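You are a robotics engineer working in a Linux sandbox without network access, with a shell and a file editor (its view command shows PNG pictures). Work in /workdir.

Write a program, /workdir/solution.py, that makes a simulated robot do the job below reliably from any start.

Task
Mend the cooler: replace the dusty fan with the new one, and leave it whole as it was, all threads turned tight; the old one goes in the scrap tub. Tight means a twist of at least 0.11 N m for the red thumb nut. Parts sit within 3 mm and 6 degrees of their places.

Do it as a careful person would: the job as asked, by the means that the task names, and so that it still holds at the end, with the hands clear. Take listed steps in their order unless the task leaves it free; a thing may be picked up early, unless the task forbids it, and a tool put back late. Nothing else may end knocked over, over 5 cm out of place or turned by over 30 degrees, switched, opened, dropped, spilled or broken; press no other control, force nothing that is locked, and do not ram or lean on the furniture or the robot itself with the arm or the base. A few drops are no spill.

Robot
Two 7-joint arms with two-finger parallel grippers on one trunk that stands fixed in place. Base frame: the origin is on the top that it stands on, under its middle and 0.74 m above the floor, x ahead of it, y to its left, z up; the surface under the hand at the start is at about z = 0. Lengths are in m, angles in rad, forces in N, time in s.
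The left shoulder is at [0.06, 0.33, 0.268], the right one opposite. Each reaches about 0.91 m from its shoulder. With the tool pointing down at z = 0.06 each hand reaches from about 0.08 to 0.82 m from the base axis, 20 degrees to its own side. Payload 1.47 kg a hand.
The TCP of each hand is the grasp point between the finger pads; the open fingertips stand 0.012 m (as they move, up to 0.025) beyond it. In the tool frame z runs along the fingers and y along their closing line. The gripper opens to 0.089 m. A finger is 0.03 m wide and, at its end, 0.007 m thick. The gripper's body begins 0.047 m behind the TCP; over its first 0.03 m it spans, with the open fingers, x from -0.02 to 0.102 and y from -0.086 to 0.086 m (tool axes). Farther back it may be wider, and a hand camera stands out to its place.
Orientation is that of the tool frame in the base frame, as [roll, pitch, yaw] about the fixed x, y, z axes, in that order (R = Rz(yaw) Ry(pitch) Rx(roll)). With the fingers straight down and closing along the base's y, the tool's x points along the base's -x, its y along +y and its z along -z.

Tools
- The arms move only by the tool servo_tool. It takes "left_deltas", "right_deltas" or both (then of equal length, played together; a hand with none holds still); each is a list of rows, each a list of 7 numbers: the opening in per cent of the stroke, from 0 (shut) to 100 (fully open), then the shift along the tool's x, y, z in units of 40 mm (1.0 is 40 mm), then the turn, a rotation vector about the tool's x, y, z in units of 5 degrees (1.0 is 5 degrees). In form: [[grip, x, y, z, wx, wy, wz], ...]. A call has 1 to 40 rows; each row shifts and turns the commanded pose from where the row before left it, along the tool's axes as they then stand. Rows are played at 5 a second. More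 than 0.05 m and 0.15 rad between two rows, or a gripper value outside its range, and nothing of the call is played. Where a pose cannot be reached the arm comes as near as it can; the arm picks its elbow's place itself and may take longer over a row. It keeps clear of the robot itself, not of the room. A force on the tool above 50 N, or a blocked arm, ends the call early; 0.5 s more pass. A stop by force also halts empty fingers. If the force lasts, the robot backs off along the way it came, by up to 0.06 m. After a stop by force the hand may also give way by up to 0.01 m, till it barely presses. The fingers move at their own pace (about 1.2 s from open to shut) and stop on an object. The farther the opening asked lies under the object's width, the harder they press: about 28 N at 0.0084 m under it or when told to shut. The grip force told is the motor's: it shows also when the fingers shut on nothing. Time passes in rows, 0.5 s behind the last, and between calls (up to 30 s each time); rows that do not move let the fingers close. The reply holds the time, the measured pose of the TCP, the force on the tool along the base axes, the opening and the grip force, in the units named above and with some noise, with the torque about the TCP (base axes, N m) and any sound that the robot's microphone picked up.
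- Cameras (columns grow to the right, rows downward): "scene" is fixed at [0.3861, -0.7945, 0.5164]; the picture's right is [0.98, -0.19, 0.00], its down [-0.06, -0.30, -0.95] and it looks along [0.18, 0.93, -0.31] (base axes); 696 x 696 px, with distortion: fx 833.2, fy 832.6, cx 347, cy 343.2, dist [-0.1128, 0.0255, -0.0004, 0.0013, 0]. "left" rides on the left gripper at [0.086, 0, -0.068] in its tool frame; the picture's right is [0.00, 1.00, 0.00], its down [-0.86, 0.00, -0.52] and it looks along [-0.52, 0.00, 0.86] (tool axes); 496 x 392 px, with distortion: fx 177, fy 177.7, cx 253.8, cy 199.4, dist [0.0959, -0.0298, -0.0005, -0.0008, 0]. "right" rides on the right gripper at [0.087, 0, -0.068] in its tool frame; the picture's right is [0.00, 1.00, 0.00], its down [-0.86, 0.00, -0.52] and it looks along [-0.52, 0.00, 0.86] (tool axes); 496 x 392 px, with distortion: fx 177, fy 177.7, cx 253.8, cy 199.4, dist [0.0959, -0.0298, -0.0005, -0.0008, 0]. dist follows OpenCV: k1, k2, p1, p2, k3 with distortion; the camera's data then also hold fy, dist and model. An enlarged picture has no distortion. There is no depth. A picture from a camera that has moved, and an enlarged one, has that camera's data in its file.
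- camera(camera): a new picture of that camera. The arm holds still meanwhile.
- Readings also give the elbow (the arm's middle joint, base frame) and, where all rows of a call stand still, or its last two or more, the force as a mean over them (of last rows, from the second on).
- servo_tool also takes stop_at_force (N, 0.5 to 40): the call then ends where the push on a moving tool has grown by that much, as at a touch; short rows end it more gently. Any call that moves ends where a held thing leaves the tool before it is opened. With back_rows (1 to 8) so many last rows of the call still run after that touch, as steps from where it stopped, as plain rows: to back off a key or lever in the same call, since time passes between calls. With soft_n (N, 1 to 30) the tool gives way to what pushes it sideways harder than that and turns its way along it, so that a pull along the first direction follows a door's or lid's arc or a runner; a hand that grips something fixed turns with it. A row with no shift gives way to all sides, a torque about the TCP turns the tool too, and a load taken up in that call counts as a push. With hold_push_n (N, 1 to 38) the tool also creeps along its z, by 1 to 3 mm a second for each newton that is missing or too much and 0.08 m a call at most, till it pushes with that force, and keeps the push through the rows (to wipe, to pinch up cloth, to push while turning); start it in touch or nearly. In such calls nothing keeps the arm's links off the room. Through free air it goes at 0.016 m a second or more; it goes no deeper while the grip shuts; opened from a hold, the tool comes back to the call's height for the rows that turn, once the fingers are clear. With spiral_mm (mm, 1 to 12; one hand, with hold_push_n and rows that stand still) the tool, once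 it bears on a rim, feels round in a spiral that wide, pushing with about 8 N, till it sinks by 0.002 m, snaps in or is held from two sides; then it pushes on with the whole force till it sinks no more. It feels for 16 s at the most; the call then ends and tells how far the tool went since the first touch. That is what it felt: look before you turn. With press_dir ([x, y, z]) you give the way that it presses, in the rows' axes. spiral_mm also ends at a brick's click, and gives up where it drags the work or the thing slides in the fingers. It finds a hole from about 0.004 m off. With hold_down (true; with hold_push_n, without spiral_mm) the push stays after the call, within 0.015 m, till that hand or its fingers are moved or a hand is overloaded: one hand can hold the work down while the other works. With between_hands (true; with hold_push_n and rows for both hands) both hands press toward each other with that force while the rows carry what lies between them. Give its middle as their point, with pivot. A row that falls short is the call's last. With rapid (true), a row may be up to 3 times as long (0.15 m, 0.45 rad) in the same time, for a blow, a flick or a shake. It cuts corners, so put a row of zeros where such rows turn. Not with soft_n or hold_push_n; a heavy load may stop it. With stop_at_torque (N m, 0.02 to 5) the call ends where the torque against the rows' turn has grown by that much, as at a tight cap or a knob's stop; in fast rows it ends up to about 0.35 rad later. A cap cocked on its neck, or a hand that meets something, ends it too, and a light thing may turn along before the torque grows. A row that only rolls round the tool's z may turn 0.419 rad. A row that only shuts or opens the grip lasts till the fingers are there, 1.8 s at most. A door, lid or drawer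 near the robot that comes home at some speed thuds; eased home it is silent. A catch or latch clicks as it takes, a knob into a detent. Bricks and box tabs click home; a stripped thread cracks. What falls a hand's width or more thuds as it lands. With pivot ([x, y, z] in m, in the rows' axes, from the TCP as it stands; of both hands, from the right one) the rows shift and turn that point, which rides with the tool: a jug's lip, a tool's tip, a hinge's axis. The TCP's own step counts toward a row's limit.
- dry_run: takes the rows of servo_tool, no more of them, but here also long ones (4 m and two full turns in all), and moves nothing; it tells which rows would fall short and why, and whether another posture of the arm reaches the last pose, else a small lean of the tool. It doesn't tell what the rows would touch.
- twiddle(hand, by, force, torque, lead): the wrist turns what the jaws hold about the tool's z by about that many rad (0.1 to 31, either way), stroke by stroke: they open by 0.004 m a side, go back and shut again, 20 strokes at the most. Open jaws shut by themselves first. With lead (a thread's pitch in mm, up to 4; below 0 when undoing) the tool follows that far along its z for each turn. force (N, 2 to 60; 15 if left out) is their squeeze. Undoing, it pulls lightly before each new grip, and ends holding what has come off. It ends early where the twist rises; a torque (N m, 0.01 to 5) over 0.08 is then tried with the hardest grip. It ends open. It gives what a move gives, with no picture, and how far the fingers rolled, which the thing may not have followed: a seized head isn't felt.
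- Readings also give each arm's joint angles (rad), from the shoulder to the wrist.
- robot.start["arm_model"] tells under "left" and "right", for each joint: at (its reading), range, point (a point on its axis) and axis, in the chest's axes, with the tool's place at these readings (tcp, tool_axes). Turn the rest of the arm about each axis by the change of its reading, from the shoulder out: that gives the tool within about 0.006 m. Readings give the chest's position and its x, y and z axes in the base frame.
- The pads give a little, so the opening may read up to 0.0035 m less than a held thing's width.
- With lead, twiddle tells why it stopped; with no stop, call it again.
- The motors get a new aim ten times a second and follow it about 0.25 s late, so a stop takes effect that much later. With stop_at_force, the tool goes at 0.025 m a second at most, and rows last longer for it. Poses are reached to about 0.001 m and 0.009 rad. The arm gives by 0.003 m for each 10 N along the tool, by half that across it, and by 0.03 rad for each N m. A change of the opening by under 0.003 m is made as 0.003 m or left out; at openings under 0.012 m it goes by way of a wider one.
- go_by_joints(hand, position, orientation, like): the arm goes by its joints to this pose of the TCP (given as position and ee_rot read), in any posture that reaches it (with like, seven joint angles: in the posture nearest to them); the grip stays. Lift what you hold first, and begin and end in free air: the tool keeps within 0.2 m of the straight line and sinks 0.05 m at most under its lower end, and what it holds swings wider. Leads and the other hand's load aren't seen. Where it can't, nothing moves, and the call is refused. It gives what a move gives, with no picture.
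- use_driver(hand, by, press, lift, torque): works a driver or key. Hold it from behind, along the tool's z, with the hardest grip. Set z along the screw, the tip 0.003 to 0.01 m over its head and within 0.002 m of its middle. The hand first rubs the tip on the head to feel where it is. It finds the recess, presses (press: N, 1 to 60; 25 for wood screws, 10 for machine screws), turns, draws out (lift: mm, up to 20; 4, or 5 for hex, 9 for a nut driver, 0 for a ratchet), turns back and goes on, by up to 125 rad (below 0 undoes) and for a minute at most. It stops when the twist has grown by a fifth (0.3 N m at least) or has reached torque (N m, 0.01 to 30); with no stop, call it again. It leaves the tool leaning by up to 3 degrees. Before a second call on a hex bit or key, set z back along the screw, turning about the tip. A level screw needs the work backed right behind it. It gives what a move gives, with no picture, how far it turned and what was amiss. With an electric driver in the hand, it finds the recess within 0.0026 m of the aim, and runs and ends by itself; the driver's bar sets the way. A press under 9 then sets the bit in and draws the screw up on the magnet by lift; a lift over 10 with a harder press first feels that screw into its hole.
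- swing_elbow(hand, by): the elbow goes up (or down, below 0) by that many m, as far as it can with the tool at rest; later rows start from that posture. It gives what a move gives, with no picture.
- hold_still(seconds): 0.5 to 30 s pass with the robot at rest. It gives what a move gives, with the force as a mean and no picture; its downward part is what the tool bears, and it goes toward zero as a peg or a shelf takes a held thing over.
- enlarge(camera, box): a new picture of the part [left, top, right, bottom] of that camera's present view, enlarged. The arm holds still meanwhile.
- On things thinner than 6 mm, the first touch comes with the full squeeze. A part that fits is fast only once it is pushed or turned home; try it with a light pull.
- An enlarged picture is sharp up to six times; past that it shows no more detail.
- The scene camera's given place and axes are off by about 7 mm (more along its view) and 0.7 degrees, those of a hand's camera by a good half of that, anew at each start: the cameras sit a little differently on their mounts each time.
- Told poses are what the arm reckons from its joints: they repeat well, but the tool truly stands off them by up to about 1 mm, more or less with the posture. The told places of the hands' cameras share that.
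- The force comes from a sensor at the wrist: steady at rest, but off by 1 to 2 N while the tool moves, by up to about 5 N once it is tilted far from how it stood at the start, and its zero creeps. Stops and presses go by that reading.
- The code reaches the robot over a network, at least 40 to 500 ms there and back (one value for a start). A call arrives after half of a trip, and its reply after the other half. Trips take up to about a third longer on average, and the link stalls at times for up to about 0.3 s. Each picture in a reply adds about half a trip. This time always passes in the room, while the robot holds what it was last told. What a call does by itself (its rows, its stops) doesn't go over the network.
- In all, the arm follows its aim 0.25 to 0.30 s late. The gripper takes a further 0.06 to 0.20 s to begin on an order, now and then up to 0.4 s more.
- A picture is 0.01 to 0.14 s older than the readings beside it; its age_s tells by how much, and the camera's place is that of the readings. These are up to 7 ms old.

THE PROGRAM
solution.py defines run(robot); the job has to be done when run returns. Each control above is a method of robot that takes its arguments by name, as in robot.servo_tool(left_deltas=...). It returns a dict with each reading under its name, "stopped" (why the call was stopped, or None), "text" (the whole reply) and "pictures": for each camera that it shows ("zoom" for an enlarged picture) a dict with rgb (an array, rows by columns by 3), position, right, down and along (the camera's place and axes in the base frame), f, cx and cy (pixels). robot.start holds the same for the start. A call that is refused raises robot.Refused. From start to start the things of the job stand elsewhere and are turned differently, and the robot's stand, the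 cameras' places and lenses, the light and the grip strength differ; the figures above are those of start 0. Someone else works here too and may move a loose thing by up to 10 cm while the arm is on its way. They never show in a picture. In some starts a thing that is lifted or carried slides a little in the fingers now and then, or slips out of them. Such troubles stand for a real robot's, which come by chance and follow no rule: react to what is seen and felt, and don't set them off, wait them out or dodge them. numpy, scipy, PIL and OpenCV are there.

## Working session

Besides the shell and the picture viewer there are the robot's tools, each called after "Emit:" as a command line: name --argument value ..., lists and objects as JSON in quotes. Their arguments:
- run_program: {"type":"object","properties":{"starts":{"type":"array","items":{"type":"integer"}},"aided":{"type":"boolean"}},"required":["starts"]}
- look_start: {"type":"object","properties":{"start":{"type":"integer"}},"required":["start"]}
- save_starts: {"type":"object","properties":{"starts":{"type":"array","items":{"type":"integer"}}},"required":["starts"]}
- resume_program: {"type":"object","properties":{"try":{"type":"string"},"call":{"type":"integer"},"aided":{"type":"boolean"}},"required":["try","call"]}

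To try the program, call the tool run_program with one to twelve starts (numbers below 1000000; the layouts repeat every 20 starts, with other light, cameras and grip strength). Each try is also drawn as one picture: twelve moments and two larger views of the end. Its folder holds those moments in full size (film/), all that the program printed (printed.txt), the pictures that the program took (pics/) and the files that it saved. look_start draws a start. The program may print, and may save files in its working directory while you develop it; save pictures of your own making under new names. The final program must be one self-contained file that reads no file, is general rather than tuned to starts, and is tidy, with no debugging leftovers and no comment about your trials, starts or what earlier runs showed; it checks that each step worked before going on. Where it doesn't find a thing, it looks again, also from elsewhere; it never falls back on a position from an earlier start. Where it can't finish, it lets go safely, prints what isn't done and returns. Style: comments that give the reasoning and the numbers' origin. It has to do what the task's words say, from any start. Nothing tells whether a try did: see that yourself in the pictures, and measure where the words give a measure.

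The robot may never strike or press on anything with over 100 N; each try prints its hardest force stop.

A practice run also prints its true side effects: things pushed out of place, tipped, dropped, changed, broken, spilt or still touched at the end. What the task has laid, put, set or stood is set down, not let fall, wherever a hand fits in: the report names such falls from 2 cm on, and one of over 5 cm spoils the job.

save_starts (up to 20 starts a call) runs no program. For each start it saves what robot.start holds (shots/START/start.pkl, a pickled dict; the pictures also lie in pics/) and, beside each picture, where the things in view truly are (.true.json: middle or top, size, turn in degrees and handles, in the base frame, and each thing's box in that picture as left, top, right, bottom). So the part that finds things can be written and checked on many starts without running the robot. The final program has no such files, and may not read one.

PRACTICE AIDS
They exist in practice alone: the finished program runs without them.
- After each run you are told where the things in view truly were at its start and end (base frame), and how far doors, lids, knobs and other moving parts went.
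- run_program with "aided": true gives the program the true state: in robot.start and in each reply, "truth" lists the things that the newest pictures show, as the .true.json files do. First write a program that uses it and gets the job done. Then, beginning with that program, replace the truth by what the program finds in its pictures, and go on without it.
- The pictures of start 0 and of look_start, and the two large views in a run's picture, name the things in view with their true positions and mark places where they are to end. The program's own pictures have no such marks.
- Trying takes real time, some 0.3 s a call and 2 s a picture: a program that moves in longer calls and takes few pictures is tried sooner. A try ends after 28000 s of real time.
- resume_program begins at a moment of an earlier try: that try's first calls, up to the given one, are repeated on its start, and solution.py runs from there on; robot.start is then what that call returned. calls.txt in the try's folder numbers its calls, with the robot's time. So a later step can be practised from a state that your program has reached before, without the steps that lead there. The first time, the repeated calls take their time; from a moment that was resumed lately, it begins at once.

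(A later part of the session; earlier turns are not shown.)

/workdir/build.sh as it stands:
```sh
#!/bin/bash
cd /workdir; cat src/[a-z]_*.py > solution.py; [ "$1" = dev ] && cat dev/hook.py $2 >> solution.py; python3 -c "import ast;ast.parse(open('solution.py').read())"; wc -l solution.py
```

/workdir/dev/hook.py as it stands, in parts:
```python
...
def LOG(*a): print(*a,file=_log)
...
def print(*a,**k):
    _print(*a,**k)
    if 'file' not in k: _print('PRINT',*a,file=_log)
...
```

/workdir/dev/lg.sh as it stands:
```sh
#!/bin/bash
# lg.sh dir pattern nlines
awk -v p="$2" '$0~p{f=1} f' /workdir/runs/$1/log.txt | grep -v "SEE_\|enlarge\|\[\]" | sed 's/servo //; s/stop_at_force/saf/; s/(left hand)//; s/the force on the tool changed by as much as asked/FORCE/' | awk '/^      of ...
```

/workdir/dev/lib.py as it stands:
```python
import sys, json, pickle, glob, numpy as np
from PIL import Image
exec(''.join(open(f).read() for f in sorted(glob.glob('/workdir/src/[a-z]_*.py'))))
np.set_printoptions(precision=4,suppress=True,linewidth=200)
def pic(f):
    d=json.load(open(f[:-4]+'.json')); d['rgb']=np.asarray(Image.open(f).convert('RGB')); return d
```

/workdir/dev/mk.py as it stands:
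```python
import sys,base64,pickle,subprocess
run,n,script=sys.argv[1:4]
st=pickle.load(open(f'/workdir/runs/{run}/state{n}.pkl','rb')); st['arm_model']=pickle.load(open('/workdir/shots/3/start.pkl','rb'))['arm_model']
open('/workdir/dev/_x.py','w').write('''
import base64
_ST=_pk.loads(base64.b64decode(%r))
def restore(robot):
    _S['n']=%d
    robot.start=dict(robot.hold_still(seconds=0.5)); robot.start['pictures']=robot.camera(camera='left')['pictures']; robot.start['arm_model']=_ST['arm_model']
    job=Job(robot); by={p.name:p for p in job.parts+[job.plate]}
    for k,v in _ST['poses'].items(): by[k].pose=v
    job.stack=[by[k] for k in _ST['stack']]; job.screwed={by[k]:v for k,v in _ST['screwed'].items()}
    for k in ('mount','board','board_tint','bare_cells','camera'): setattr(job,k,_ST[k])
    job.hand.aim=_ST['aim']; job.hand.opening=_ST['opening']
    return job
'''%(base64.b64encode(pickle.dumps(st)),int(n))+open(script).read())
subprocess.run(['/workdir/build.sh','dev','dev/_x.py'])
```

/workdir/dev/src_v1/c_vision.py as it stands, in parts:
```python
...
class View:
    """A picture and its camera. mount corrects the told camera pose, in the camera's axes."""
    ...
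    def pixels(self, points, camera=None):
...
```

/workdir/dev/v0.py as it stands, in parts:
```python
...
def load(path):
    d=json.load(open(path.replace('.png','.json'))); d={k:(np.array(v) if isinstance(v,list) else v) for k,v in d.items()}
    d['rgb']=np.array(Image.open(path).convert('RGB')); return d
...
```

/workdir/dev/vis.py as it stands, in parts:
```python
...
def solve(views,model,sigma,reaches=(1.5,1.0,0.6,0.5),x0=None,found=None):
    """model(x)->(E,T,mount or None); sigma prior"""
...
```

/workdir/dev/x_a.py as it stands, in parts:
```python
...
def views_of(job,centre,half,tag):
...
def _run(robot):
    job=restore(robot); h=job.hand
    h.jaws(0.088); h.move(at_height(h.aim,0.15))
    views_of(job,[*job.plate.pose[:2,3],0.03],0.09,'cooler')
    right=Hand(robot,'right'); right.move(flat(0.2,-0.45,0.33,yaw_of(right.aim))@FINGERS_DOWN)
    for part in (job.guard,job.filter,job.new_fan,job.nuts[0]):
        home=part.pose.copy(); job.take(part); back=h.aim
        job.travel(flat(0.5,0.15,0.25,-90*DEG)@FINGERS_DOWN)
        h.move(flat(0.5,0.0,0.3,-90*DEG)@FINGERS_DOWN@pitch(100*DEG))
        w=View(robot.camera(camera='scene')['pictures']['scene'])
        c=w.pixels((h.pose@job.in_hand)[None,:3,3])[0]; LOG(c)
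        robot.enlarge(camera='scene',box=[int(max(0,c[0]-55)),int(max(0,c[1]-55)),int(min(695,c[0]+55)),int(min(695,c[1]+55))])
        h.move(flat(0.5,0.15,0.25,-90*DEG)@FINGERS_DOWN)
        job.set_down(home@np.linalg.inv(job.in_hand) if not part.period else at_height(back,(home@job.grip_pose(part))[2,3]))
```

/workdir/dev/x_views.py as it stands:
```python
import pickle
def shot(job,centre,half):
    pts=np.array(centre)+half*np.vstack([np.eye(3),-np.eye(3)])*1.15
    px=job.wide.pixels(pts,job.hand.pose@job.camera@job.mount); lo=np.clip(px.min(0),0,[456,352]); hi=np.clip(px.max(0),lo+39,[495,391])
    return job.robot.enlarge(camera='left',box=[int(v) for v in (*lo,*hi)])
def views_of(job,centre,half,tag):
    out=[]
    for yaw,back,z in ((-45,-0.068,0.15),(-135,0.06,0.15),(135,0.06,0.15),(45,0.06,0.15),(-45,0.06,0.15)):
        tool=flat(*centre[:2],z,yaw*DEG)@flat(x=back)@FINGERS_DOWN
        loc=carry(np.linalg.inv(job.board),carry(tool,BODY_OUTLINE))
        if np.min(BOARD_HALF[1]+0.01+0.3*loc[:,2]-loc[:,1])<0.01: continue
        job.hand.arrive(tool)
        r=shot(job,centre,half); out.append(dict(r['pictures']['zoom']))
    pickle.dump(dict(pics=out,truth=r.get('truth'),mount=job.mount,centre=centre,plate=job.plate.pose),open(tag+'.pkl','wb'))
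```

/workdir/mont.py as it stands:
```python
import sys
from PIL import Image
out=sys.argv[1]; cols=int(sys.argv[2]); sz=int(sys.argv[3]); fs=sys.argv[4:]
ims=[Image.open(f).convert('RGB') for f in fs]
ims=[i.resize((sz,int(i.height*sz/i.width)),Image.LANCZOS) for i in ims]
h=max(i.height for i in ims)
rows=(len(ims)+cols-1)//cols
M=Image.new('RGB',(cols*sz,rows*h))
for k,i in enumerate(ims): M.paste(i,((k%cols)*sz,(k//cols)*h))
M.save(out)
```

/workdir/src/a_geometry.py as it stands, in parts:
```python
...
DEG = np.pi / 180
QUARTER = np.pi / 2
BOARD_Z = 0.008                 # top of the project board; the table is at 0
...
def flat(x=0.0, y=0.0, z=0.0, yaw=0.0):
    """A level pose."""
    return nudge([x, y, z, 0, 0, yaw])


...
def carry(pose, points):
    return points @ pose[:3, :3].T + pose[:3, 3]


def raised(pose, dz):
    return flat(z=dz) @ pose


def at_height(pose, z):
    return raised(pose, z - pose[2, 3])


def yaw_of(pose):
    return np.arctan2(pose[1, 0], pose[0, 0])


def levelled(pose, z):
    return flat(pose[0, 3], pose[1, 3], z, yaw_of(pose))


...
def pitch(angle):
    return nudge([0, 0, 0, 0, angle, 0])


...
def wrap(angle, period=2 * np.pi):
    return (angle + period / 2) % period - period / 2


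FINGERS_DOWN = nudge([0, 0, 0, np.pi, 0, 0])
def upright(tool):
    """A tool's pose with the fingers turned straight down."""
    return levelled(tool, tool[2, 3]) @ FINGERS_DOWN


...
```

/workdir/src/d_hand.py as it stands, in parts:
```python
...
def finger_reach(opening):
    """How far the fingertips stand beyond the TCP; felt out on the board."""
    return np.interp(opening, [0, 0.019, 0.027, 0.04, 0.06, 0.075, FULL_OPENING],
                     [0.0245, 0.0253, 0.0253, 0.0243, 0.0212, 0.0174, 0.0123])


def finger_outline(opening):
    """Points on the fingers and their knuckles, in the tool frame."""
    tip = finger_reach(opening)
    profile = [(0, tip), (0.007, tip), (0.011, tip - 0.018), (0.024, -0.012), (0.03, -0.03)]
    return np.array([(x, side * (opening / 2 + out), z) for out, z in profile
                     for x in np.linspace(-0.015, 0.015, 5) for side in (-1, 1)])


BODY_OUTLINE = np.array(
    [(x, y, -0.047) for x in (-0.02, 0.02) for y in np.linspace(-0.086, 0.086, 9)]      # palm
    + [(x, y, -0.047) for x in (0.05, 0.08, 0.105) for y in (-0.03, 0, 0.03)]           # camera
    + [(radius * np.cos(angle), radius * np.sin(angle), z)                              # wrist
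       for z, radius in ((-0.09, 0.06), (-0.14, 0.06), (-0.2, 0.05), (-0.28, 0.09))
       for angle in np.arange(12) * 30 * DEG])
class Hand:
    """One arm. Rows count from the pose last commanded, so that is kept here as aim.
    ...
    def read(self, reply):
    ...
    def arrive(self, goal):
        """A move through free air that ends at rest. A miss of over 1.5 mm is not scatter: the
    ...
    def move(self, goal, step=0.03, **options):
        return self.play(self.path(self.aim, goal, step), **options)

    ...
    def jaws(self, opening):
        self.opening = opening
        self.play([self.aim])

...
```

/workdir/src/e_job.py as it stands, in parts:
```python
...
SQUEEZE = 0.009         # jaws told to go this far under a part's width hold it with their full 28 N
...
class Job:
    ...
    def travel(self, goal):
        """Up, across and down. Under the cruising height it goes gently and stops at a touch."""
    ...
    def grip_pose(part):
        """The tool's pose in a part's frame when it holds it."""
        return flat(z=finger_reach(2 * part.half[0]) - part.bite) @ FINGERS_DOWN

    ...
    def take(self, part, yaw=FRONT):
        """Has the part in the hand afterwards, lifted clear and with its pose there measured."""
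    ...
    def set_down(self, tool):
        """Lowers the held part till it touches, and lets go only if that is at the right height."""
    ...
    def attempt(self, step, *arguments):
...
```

```bash
cd /workdir && dev/lg.sh 025_start109 "#" 40 200; ls runs/025_start109 runs/025_start109/pics
```

```text
  #110 t447 hold_ n0 {'seconds': 0.5} p=[0.7115, 0.4277, 0.1306] r=[179.8   0.  -46.1] F=[-0.4, 0.1, 0.1] Mz=0.0 w=0.0708 g=0.1 J=[ -9   0   0 -55] 
  #111 camera {'camera': 'left'}
  #112 t449 n1  p=[0.7115, 0.4277, 0.1306] r=[179.8   0.  -46.1] F=[-0.3, 0.1, 0.1] Mz=0.0 w=0.0888 g=0.0 J=[ -9   0   0 -55]  off [-1.   0.4  0.1] [-0.1  0.   0.1]
  #113 t450 n1  p=[0.7117, 0.4276, 0.1506] r=[179.9  -0.1 -46.1] F=[-0.6, 0.0, 0.3] Mz=-0.01 w=0.0888 g=0.2 J=[ -9   0   0 -55]  off [-0.8  0.3  0.6] [0.  0.2 0.1]
  #114 t452 n11  p=[0.4266, 0.3696, 0.1507] r=[179.8   0.2 -45.1] F=[-0.2, 0.4, 0.2] Mz=-0.01 w=0.0888 g=0.0 J=[ -7   1   0 -52]  off [-1.3 -0.   0.7] [-0.2 -0.2  0.1]
  #116 t456 n14  p=[0.4331, 0.2796, 0.1505] r=[ 179.8    0.2 -134.9] F=[-0.7, 0.0, 0.3] Mz=-0.01 w=0.0888 g=0.2 J=[   9   -1   -1 -127]  off [-0.5  0.5  0.5] [-0.2 -0.2 -0.1]
  #118 t462 n26  p=[0.5175, 0.3648, 0.1505] r=[-180.     0.1   45.1] F=[-0.6, 0.3, 0.5] Mz=0.0 w=0.0888 g=0.1 J=[-3 -1  0 41]  off [-0.9  0.9  0.5] [ 0.  -0.1 -0.1]
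  #120 t466 n14  p=[0.5174, 0.2793, 0.1501] r=[-179.9    0.1  -45. ] F=[-0.2, 0.3, 0.1] Mz=-0.01 w=0.0888 g=0.1 J=[  0   6  -1 -38]  off [-1.   0.2  0.1] [ 0.1 -0.1 -0. ]
  #122 t468 n8  p=[0.5174, 0.2795, 0.1501] r=[180.    0.1 -44.9] F=[-0.4, 0.1, 0.1] Mz=0.0 w=0.0888 g=0.1 J=[  0   6  -1 -38] 
GRASP finger guard 
  #123 t471 n13  p=[0.3547, 0.2157, 0.1255] r=[-179.8   -0.2   38. ] F=[-0.4, 0.1, 0.0] Mz=-0.01 w=0.0756 g=0.2 J=[ 3 19 10 52]  off [-0.1  1.   1.2] [0.2 0.2 0.1]
  #124 t475 n8 {'saf': 6} p=[0.3535, 0.2151, 0.0577] r=[-179.8   -0.2   38. ] F=[-0.4, 0.1, 0.3] Mz=0.0 w=0.0756 g=0.2 J=[ 1 21  7 54]  off [-1.3  0.4  1.5] [0.2 0.2 0.1]
    see finger guard [0.98] (0.3545 0.2148 0.0150 y-51.9 t0.0) ERR [-0.5 -0.2 -0.5] yaw 0.1 tilt 0
  #126 t477 n6 {'saf': 6} p=[0.3545, 0.2154, 0.0321] r=[-179.8   -0.1   38. ] F=[-0.6, 0.2, 0.2] Mz=-0.01 w=0.0756 g=0.0 J=[ 0 22  3 57]  off [-0.   0.6  0.9] [0.2 0.1 0.1]
  #127 t478 n1  p=[0.3545, 0.2154, 0.0322] r=[-179.9   -0.2   38. ] F=[-0.4, 0.1, 0.4] Mz=-0.01 w=0.06 g=25.4 J=[ 0 22  3 57]  off [-0.   0.6  1. ] [0.1 0.2 0.1]
  #128 t481 n7  p=[0.3543, 0.2154, 0.1373] r=[-179.9    0.1   38. ] F=[0.0, 0.1, 0.3] Mz=-0.01 w=0.06 g=25.2 J=[ 3 19 10 52]  off [-0.2  0.6  2.1] [ 0.1 -0.1  0.1]
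  #129 t483 n19  p=[0.4246, 0.1841, 0.1924] r=[-179.8    0.1  -24.3] F=[-0.2, 0.2, -0.1] Mz=0.0 w=0.0508 g=0.1 J=[10 11  3 -5] stopped in row 9 : the held thing left the tool; the commanded pose is no
SEARCH finger guard
  #130 t484 n4  p=[0.3768, 0.2318, 0.2402] r=[-179.9   -0.1  -44.9] F=[-0.4, 0.1, 0.1] Mz=0.0 w=0.0508 g=0.0 J=[ 12   4   2 -30]  off [ 0.3 -0.4  0.2] [ 0.1  0.1 -0.1]
    see finger guard [0.95] (0.4110 0.1907 0.0161 y-11.1 t0.0) ERR [-0.  -0.3  0.6] yaw -0.1 tilt 0
   TRUTH finger guard [([0.411, 0.191, 0.012], -11.0, 0)]
Traceback (most recent call last):
  File "solution.py", line 1262, in run
    try: _run(_Proxy(robot))
         ~~~~^^^^^^^^^^^^^^^
  File "solution.py", line 1298, in _run
    job.travel(flat(0.5,0.15,0.25,-90*DEG)@FINGERS_DOWN)
    ~~~~~~~~~~^^^^^^^^^^^^^^^^^^^^^^^^^^^^^^^^^^^^^^^^^^
  File "solution.py", line 645, in travel
    self.check_hold()
    ~~~~~~~~~~~~~~~^^
  File "solution.py", line 631, in check_hold
    raise Mishap(f"the {part.name} slipped out of the fingers")
<run_path>.Mishap: the finger guard slipped out of the fingers
runs/025_start109:
calls.txt
cooler.pkl
film
film.png
log.txt
pics
printed.txt
solution.py

runs/025_start109/pics:
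129_left.json
129_left.png
133_zoom.json
133_zoom.png
135_zoom.json
135_zoom.png
138_zoom.json
138_zoom.png
140_zoom.json
140_zoom.png
144_zoom.json
144_zoom.png
151_zoom.json
151_zoom.png
```

```bash
cd /workdir && python3 mont.py view/m.png 2 700 runs/025_start109/pics/13[358]_zoom.png runs/025_start109/pics/140_zoom.png
python3 - <<'E'
s=open('/workdir/dev/x_a.py').read()
s=s[:s.index("    h.jaws(0.088); h.move(at_height(h.aim,0.15))")]+'''    right=Hand(robot,'right'); right.move(flat(0.2,-0.45,0.33,yaw_of(right.aim))@FINGERS_DOWN)
    def show(part):
        job.take(part); back=h.aim; home=part.pose.copy()
        job.travel(flat(0.5,0.15,0.14,-90*DEG)@FINGERS_DOWN)
        h.move(flat(0.47,0.1,0.26,-90*DEG)@FINGERS_DOWN@pitch(100*DEG))
        w=View(robot.camera(camera='scene')['pictures']['scene'])
        c=w.pixels((h.pose@job.in_hand)[None,:3,3])[0]; LOG(c)
        robot.enlarge(camera='scene',box=[int(max(0,c[0]-50)),int(max(0,c[1]-50)),int(min(695,c[0]+50)),int(min(695,c[1]+50))])
        h.move(flat(0.5,0.15,0.14,-90*DEG)@FINGERS_DOWN)
        job.set_down(at_height(back,(home@job.grip_pose(part))[2,3]))
    for part in (job.new_fan,job.filter,job.nuts[0],job.guard): job.attempt(show,part)
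'''
open('/workdir/dev/x_a.py','w').write(s)
E
python3 dev/mk.py 024_start109 109 dev/x_a.py
```

```text
1303 solution.py
```

View /workdir/view/m.png

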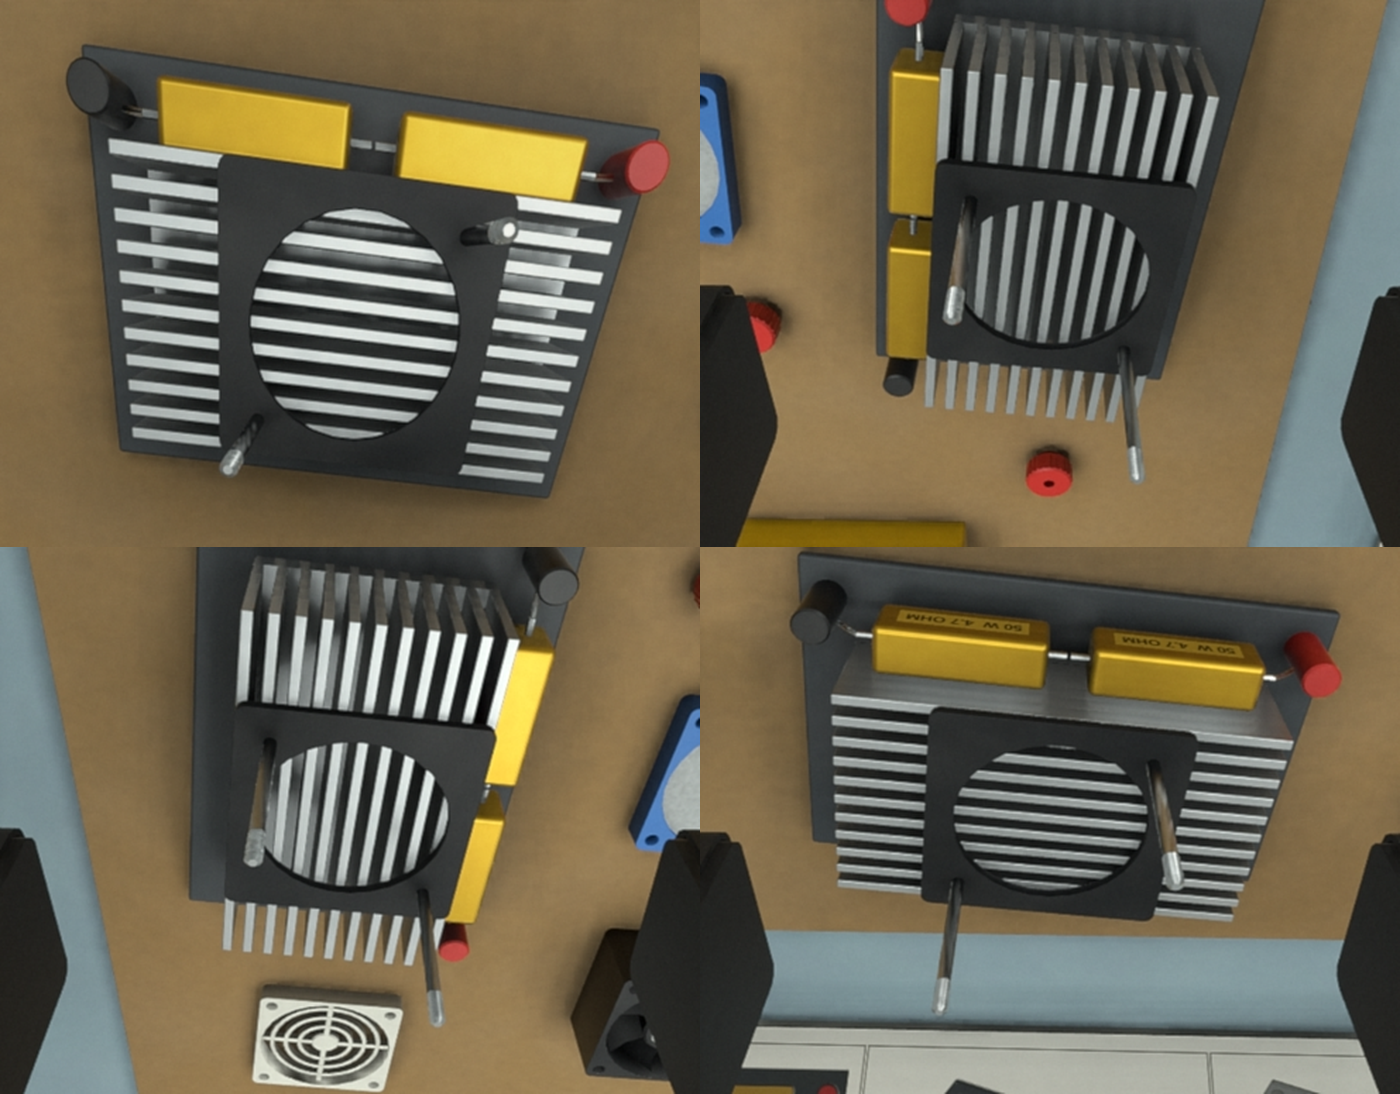

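Emit:
resume_program --try "024_start109" --call 109 --aided true

```text
start 109: the program ran to its end; ended at 550 s after 45 calls; force stops 0; side effects: load fan is still touched; picture: runs/026_start109/film.png
truly, at the start (base frame, m): dummy load middle [0.479, 0.32, 0.053], turned 38.0 degrees; new fan middle [0.479, 0.142, 0.021], turned 129.0 degrees; blue dust filter middle [0.477, 0.322, 0.082], turned 38.0 degrees; white finger guard middle [0.477, 0.322, 0.09], turned 38.0 degrees; red thumb nut middle [0.473, 0.287, 0.1], turned 38.0 degrees; red thumb nut middle [0.481, 0.357, 0.1], turned 38.0 degrees; dusty fan middle [0.477, 0.322, 0.066], turned 38.0 degrees; scrap tub top [0.713, 0.428, 0.012], turned 44.0 degrees; cooler leaflet middle [0.317, 0.527, 0.133], turned 44.0 degrees; cooler project board middle [0.552, 0.3, 0.004], turned 44.0 degrees; yellow banana plug middle [0.14, 0.02, 0.007], turned 45.0 degrees; scrap tub middle [0.713, 0.428, 0.022], turned 44.0 degrees
truly, at the end (base frame, m): dummy load middle [0.48, 0.32, 0.053], turned 38.0 degrees; new fan middle [0.489, 0.101, 0.21], turned -68.0 degrees; blue dust filter middle [0.559, 0.215, 0.013], turned 38.0 degrees; white finger guard middle [0.355, 0.215, 0.012], turned 38.0 degrees; red thumb nut middle [0.594, 0.284, 0.014], turned 29.0 degrees; red thumb nut middle [0.576, 0.421, 0.014], turned 29.0 degrees; dusty fan middle [0.712, 0.428, 0.025], turned 44.0 degrees; scrap tub top [0.713, 0.428, 0.012], turned 44.0 degrees; cooler project board middle [0.552, 0.3, 0.004], turned 44.0 degrees; yellow banana plug middle [0.14, 0.02, 0.007], turned 45.0 degrees; scrap tub middle [0.713, 0.428, 0.022], turned 44.0 degrees; red banana plug middle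 [0.091, 0.027, 0.007], turned 45.0 degrees
Trying again: the hand did not get where it was sent (stopped in row 1 (left hand): the arm was blocked (upper arm on something outside); the commanded pose is now the measured one).
Trying again: the hand did not get where it was sent (stopped in row 1 (left hand): the arm was blocked (upper arm on something outside); the commanded pose is now the measured one).
Trying again: the hand did not get where it was sent (stopped in row 1 (left hand): the arm was blocked (forearm on something outside); the commanded pose is now the measured one).
Trying again: the hand did not get where it was sent (stopped in row 11 (left hand): the arm was blocked (upper arm on something outside); the commanded pose is now the measured one).
Trying again: the hand did not get where it was sent (stopped in row 3 (left hand): the arm was blocked (hand on something outside); the commanded pose is now the measured one).
n.py", line 1210, in g
    r=f(**k); _S['n']+=1
           ~~~~~~~~~~~~^^
Refused: row 1 steps farther than a row can; nothing moved

sim time 549.7 calls 153 cpu 1
```

```bash
cd /workdir && dev/lg.sh 026_start109 "#" 30 230 | tail -22; ls runs/026_start109/pics | grep png
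```

```text
    see new fan [0.85] (0.4788 0.1413 0.0328 y39.0 t0.0) ERR [-0.2 -0.7 -0.7] yaw -0.0 tilt 0
  #116 t459 n8 {'saf': 6} p=[0.4779, 0.1417, 0.0418] r=[-179.9    0.3  -50.7] F=[0.0, 0.2, 0.1] Mz=-0.01 w=0.0756 g=0.1 J=[ 14  11  -6 -22]  off [-0.9  0.4 -0.2] [ 0.1 -0.3 -0.3]
  #117 t460 n1  p=[0.478, 0.1417, 0.042] r=[-179.9    0.3  -51.2] F=[-0.5, 0.2, 0.3] Mz=0.0 w=0.06 g=25.8 J=[ 13  11  -6 -23]  off [-0.8  0.4 -0. ] [ 0.1 -0.3  0.2]
  #118 t462 n7  p=[0.4781, 0.142, 0.1469] r=[-179.9    0.3  -51.2] F=[-0.5, 0.3, -0.4] Mz=-0.01 w=0.06 g=25.2 J=[ 12  12  -1 -26]  off [-0.7  0.7  0.7] [ 0.1 -0.3  0.2]
  #119 t464 n7  p=[0.4994, 0.1507, 0.1463] r=[180.    0.3 -89.9] F=[-0.3, 0.2, -0.3] Mz=-0.01 w=0.06 g=25.5 J=[ 10  13  -2 -66]  off [-0.6  0.7  0.1] [ 0.  -0.3 -0.1]
  #120 t465 n2 {'saf': 6} p=[0.4985, 0.1502, 0.14] r=[180.    0.3 -89.9] F=[-0.3, 0.3, -0.4] Mz=-0.01 w=0.06 g=24.8 J=[ 10  13  -3 -66]  off [-1.5  0.2  0. ] [ 0.  -0.3 -0.1]
  #121 t474 n40  p=[0.4746, 0.1101, 0.2384] r=[ 79.2 -64.6   1.5] F=[-0.4, 0.1, -1.0] Mz=0.03 w=0.06 g=25.1 J=[ -23   19   78 -120] 
  #122 t476 n9  p=[0.4692, 0.1009, 0.2597] r=[  1.5 -80.4  88.6] F=[-0.3, 0.2, -0.9] Mz=0.01 w=0.06 g=25.4 J=[ -24   21   89 -148]  off [-0.8  0.9 -0.3] [ 0.2 -0.4 -0.2]
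  #123 camera {'camera': 'scene'}
[174.7296 210.5123]
  #125 t479 n40  p=[0.4695, 0.1001, 0.2597] r=[  0.9 -80.4  89. ] F=[-0.6, 0.2, -0.8] Mz=0.07 w=0.06 g=24.7 J=[ -76   81   58 -137] stopped in row 1 : the arm was blocked (upper arm on something outside); the commanded pose is now
SET_DOWN 
  #126 t480 n40  p=[0.4691, 0.0999, 0.2582] r=[  1.  -80.8  88.9] F=[-0.5, 0.0, -0.8] Mz=0.05 w=0.06 g=25.3 J=[ -76   82   56 -136] stopped in row 1 : the arm was blocked (upper arm on something outside); the commanded pose is now
PRINT Trying again: the hand did not get where it was sent (stopped in row 1 : the arm was blocked (upper arm on something outside); the commanded pose is now the measured one).
  #127 t481 n40  p=[0.4688, 0.0997, 0.2572] r=[  0.5 -81.2  89.3] F=[-0.7, 0.2, -0.6] Mz=0.08 w=0.06 g=25.4 J=[ -76   83   55 -135] stopped in row 1 : the arm was blocked (upper arm on something outside); the commanded pose is now
PRINT Trying again: the hand did not get where it was sent (stopped in row 1 : the arm was blocked (upper arm on something outside); the commanded pose is now the measured one).
  #128 t482 n40  p=[0.4709, 0.1001, 0.2599] r=[ -4.7 -81.8  94.4] F=[-0.5, 0.2, -0.7] Mz=0.05 w=0.06 g=25.1 J=[ -77   84   50 -132] stopped in row 1 : the arm was blocked (forearm on something outside); the commanded pose is now t
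PRINT Trying again: the hand did not get where it was sent (stopped in row 1 : the arm was blocked (forearm on something outside); the commanded pose is now the measured one).
  #129 t485 n40  p=[0.4781, 0.1077, 0.2464] r=[ -86.7  -64.7 -175. ] F=[-0.5, 0.0, -0.5] Mz=0.05 w=0.06 g=25.1 J=[ -81   89   55 -159] stopped in row 11 : the arm was blocked (upper arm on something outside); the commanded pose is
PRINT Trying again: the hand did not get where it was sent (stopped in row 11 : the arm was blocked (upper arm on something outside); the commanded pose is now the measured one).
  #130 t492 n28  p=[0.5003, 0.15, 0.1463] r=[-179.9    0.2  -90. ] F=[-0.3, 0.5, 0.3] Mz=-0.01 w=0.06 g=25.2 J=[-125  146    6  -72]  off [0.3 0.  0.1] [ 0.1 -0.2  0. ]
  #131 t493 n2 {'saf': 6} p=[0.5002, 0.1497, 0.1394] r=[-180.     0.2  -90. ] F=[-0.6, 0.4, -0.3] Mz=0.0 w=0.06 g=25.1 J=[-125  146    6  -72]  off [ 0.2 -0.3 -0.6] [ 0.  -0.2  0. ]
130_left.png
134_zoom.png
143_scene.png
144_zoom.png
155_scene.png
156_zoom.png
169_scene.png
170_zoom.png
```

View /workdir/runs/026_start109/film.png

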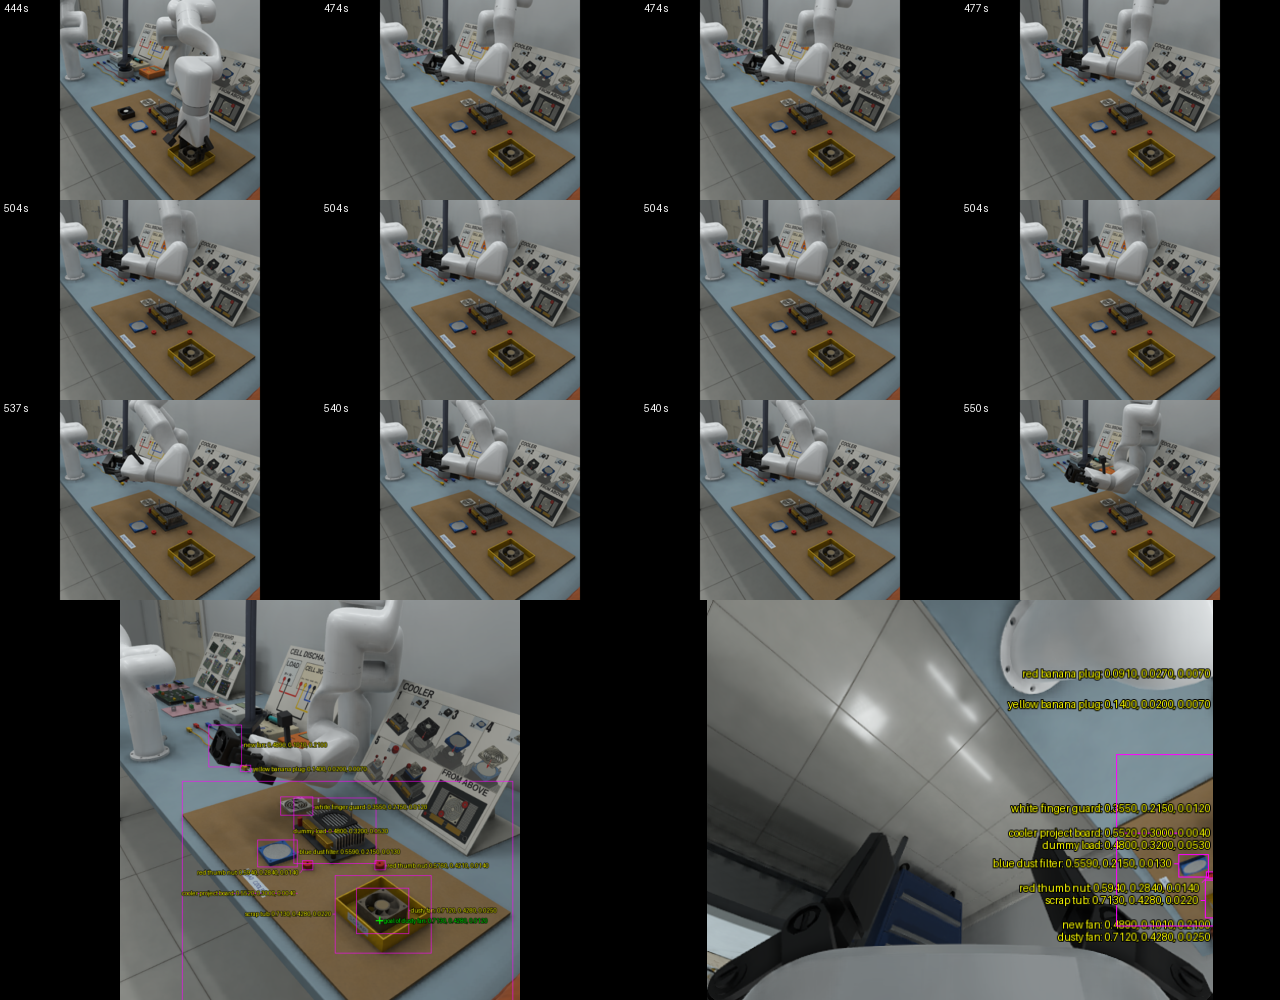

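```bash
cd /workdir && for d in runs/*/; do f=$d/log.txt; [ -f $f ] && grep -H -A40 "left the tool" $f | grep -E "left the tool|TRUTH" | sed 's/.*runs.//; s/.log.txt//; s/ r=.*stopped in/ /; s/(left hand).*//' | cut -c1-150; done | head -60; grep -c . /dev/null; grep -l slipped runs/*/printed.txt | wc -l; ls -d runs/*/ | wc -l
```

```text
018_start11/:  #139 t512 servo n9  p=[0.6829, 0.481, 0.1352]  row 1 
019_start11/:  #43 t217 servo n11 {'stop_at_force': 6} p=[0.4279, 0.2598, 0.0454]  row 11 
020_start100/:  #101 t444 servo n7  p=[0.5002, 0.3007, 0.1368]  row 1 
020_start100/-   TRUTH dusty fan [([0.501, 0.299, 0.066], 7.0, 0)]
020_start100/:PRINT Trying again: the hand did not get where it was sent (stopped in row 1 
020_start100/-   TRUTH dusty fan [([0.501, 0.299, 0.066], 7.0, 0)]
020_start100/:  #180 t580 servo n7  p=[0.6357, 0.3311, 0.1409]  row 7 
020_start100/-   TRUTH first thumb nut [([0.636, 0.33, 0.014], 25.0, 0), ([0.542, 0.186, 0.014], 37.0, 0)]
020_start100/-   TRUTH first thumb nut [([0.62, 0.236, 0.014], 5.0, 0), ([0.542, 0.186, 0.014], 37.0, 0)]
020_start101/:  #90 t425 servo n11 {'stop_at_force': 6} p=[0.5179, 0.109, 0.0947]  row 5 
020_start101/-   TRUTH dust filter [([0.517, 0.111, 0.013], 62.0, 0)]
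020_start112/:  #134 t492 servo n6  p=[0.4818, 0.3764, 0.1427]  row 4 
020_start112/-   TRUTH dust filter [([0.521, 0.382, 0.016], 21.0, 6)]
020_start112/-   TRUTH dust filter [([0.521, 0.382, 0.016], 21.0, 6)]
020_start112/-   TRUTH dust filter [([0.521, 0.382, 0.016], 21.0, 6)]
022_start11/:  #156 t553 servo n9  p=[0.6901, 0.3549, 0.135]  row 1 
022_start11/-   TRUTH finger guard [([0.714, 0.387, 0.012], 77.0, 0)]
024_start11/:  #97 t427 servo n9  p=[0.5927, 0.3296, 0.2783]  row 8 
025_start109/:  #129 t483 servo n19  p=[0.4246, 0.1841, 0.1924]  row 9 
025_start109/-   TRUTH finger guard [([0.411, 0.191, 0.012], -11.0, 0)]
0
7
57
```

```bash
cd /workdir && python3 mont.py view/m.png 3 400 runs/026_start109/pics/144_zoom.png runs/026_start109/pics/156_zoom.png runs/026_start109/pics/170_zoom.png; python3 -c "
import pickle,numpy as np; np.set_printoptions(precision=3,suppress=True)
m=pickle.load(open('shots/3/start.pkl','rb'))['arm_model']['left']
for k,v in m.items(): print(k,np.array(v).tolist())"
```

```text
at [-0.99274, -0.60685, 0.5599, 2.0916, 0.30805, 1.58092, 2.62759]
range [[-3.05433, 3.05433], [-2.02458, 2.05949], [-3.05433, 3.05433], [-0.05236, 3.15905], [-3.05433, 3.05433], [-1.65806, 3.10669], [-3.05433, 3.05433]]
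point [[0.06, 0.33, 0.0], [0.06, 0.33, 0.0], [-0.0313, 0.19, 0.2407], [0.012, 0.2054, 0.2661], [0.3211, 0.353, 0.3435], [0.3211, 0.353, 0.3435], [0.3873, 0.3903, 0.2465]]
axis [[0.0, 0.0, -1.0], [-0.8375, 0.5464, 0.0], [0.3116, 0.4777, -0.8214], [-0.4713, 0.8283, 0.3029], [-0.8708, -0.4916, -0.0104], [-0.4916, 0.8708, -0.0003], [-0.0004, 0.0001, 1.0]]
slides [False, False, False, False, False, False, False]
tcp [0.3874, 0.3903, 0.0967]
tool_axes [[-1.0, 0.0, -0.0004], [0.0, 1.0, -0.0001], [0.0004, -0.0001, -1.0]]
```

View /workdir/view/m.png

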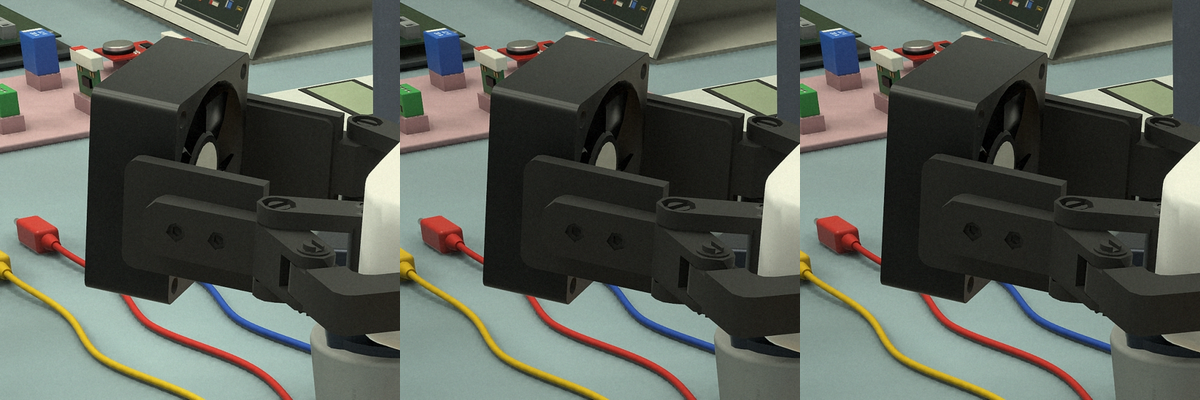

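```bash
cd /workdir && cat dev/x_views.py > dev/x_a.py; cat >> dev/x_a.py <<'E'
def _run(robot):
    job=restore(robot); h=job.hand
    def edge(part,spot):
        # pick leaning one way, release leaning the other way
        w=2*part.half[0]; h.opening=w+0.012
        yaw=100*DEG+(wrap(yaw_of(part.pose)-100*DEG,QUARTER) if part.period else 0)
        tip=finger_reach(w)
        tool=flat(*part.pose[:2,3],BOARD_Z+0.0025,yaw)@FINGERS_DOWN@pitch(-28*DEG)@flat(x=-0.013,z=-tip)
        h.move(at_height(h.aim,0.17)); h.move(at_height(upright(tool),0.17)); h.arrive(at_height(tool,0.13)); LOG(h.move(tool,0.005,stop_at_force=5)); h.jaws(w-SQUEEZE)
        inh=np.linalg.inv(tool)@part.pose
        h.move(at_height(h.aim,0.17))
        t2=flat(*spot,0.17,100*DEG)@FINGERS_DOWN@pitch(62*DEG); h.move(t2)
        low=min(carry(t2@inh,np.array([[x,0,z] for x in (-w/2,w/2) for z in (0,-part.height)]))[:,2].min(),carry(t2,np.vstack([finger_outline(w),BODY_OUTLINE]))[:,2].min())
        h.move(raised(t2,BOARD_Z+0.01-low)); LOG(h.move(raised(t2,BOARD_Z-0.005-low),0.001,stop_at_force=2.5)); h.jaws(w+0.012)
        c=carry(h.pose@inh,np.array([0,0,-part.height/2]))
        h.move(at_height(h.aim,0.17),0.01); h.move(upright(h.aim)); h.opening=0.088
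        views_of(job,c,0.06 if part.period else 0.035,'edge_'+part.name.split()[-1])
    edge(job.new_fan,(0.46,0.12)); edge(job.filter,(0.56,0.19)); edge(job.guard,(0.37,0.12)); edge(job.nuts[0],(0.66,0.30))
E
python3 dev/mk.py 024_start109 109 dev/x_a.py
```

```text
1308 solution.py
```

Emit:
resume_program --try "024_start109" --call 109 --aided true

```text
start 109: the program ran to its end; ended at 678 s after 94 calls; force stops 0; side effects: none; picture: runs/027_start109/film.png
truly, at the start (base frame, m): dummy load middle [0.479, 0.32, 0.053], turned 38.0 degrees; new fan middle [0.479, 0.142, 0.021], turned 129.0 degrees; blue dust filter middle [0.477, 0.322, 0.082], turned 38.0 degrees; white finger guard middle [0.477, 0.322, 0.09], turned 38.0 degrees; red thumb nut middle [0.473, 0.287, 0.1], turned 38.0 degrees; red thumb nut middle [0.481, 0.357, 0.1], turned 38.0 degrees; dusty fan middle [0.477, 0.322, 0.066], turned 38.0 degrees; scrap tub top [0.713, 0.428, 0.012], turned 44.0 degrees; cooler leaflet middle [0.317, 0.527, 0.133], turned 44.0 degrees; cooler project board middle [0.552, 0.3, 0.004], turned 44.0 degrees; yellow banana plug middle [0.14, 0.02, 0.007], turned 45.0 degrees; scrap tub middle [0.713, 0.428, 0.022], turned 44.0 degrees
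truly, at the end (base frame, m): dummy load middle [0.478, 0.32, 0.053], turned 38.0 degrees; new fan middle [0.458, 0.135, 0.038], turned 100.0 degrees; blue dust filter middle [0.557, 0.216, 0.038], turned 10.0 degrees; white finger guard middle [0.367, 0.144, 0.038], turned 11.0 degrees; red thumb nut middle [0.658, 0.326, 0.018], turned 11.0 degrees; red thumb nut middle [0.576, 0.421, 0.014], turned 29.0 degrees; dusty fan middle [0.712, 0.428, 0.025], turned 44.0 degrees; scrap tub top [0.713, 0.428, 0.012], turned 44.0 degrees; scrap tub middle [0.713, 0.428, 0.022], turned 44.0 degrees; cooler project board middle [0.552, 0.3, 0.004], turned 44.0 degrees
sim time 677.4 calls 203 cpu 1
```

```bash
cd /workdir && grep "^  #" runs/027_start109/log.txt | grep -v enlarge | sed 's/ F=.*J=/ J=/; s/servo//' | cut -c1-130 | sed -n 2,13p; python3 - <<'E'
import pickle,numpy as np
from PIL import Image
rows=[]
for n in ('fan','filter','guard','nut'):
    d=pickle.load(open(f'/workdir/runs/027_start109/edge_{n}.pkl','rb'))
    ims=[Image.fromarray(p['rgb']).resize((310,243)) for p in d['pics']]
    rows.append(ims)
W=Image.new('RGB',(310*5,243*4))
for j,r in enumerate(rows):
    for i,m in enumerate(r): W.paste(m,(310*i,243*j))
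W.save('/workdir/view/m.png')
E
```

```text
  #111 camera {'camera': 'left'}
  #112 t448  n2  p=[0.7119, 0.4277, 0.1701] r=[179.9   0.  -46.1] J=[ -9   0   0 -55] 
  #113 t454  n24  p=[0.4759, 0.139, 0.171] r=[179.7  -0.2 129.6] J=[ 32  -7   0 154] 
  #114 t456  n5  p=[0.4753, 0.1398, 0.1299] r=[-179.9   27.8  129.6] J=[ 36 -11  45 113] 
  #115 t457  n2  p=[0.4779, 0.1375, 0.1304] r=[-179.9   27.8  129.5] J=[ 36 -10  45 113] 
  #116 t461  n19 {'stop_at_force': 5} p=[0.478, 0.1377, 0.0361] r=[179.6  28.1 129.3] J=[37 -8 92 70] 
  #117 t462  n1  p=[0.4783, 0.1377, 0.0364] r=[179.6  28.1 129.3] J=[37 -8 92 70] 
  #118 t464  n5  p=[0.4777, 0.1379, 0.1718] r=[179.6  28.2 129.3] J=[ 34 -11  32 125] 
  #119 t468  n17  p=[0.4608, 0.1189, 0.1711] r=[179.5 -61.7 100.5] J=[ 47  -3 -31 148] 
  #120 t470  n5  p=[0.4614, 0.1184, 0.0421] r=[179.6 -61.9 100. ] J=[ 47  -3 -30 154] 
  #121 t473  n16 {'stop_at_force': 2.5} p=[0.4611, 0.1188, 0.0348] r=[179.6 -61.9 100. ] J=[ 47  -3 -30 154] stopped in row 11 (le
  #122 t474  n1  p=[0.4611, 0.1188, 0.0348] r=[179.6 -61.9 100. ] J=[ 47  -3 -30 154] 
```

View /workdir/view/m.png

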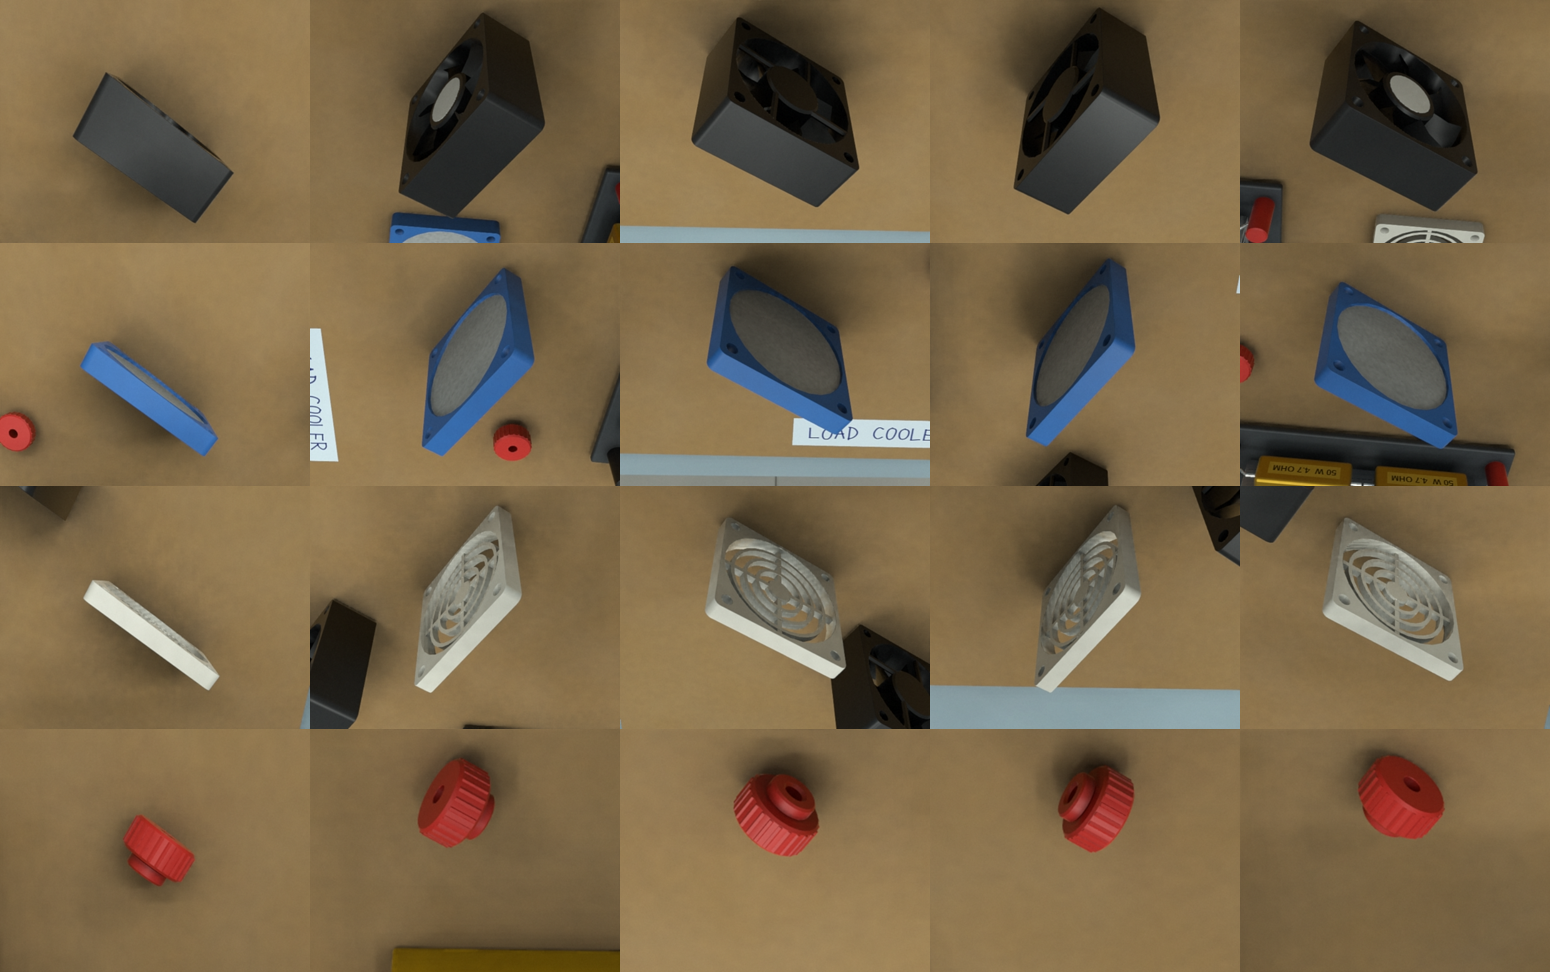

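```bash
cd /workdir && cat > dev/m1.py <<'E'
exec(open('/workdir/dev/lib.py').read())
d=pickle.load(open('/workdir/runs/025_start109/cooler.pkl','rb')); V=[View(p,d['mount']) for p in d['pics']]; P=levelled(d['plate'],0)
def tri(obs):
    A=np.zeros((3,3)); b=np.zeros(3)
    for k,(u,v) in obs.items():
        w=V[k]; u,v=(u-700*(k%2))*496/700,(v-547*(k//2))*496/700
        r=w.pose[:3,:3]@np.r_[(np.array([u,v])-w.centre)/w.focal,1]; r/=np.linalg.norm(r); N=np.eye(3)-np.outer(r,r); A+=N; b+=N@w.pose[:3,3]
    return (carry(np.linalg.inv(P),np.linalg.solve(A,b))*1e3).round(1)
print('red post top',tri({0:(643,166),2:(454,948),3:(1322,678)}))
print('black post top',tri({0:(90,85),1:(899,381),2:(558,583),3:(810,626)}))
print('resistor top outer corner',tri({0:(161,80),3:(876,624)}),tri({0:(586,140),3:(1263,670)}))
print('base corner',tri({0:(85,46),3:(801,554)}),tri({0:(658,131),3:(1338,613)}),tri({0:(121,449),3:(813,840)}))
E
python3 dev/m1.py
```

```text
red post top [-70.5 -46.2  32.8]
black post top [ 71.6 -46.   32.9]
resistor top outer corner [ 53.6 -49.1  35.1] [-52.1 -49.1  37.7]
base corner [ 79.4 -57.5  13. ] [-78.8 -57.6  12.5] [80.  51.2 13. ]
```

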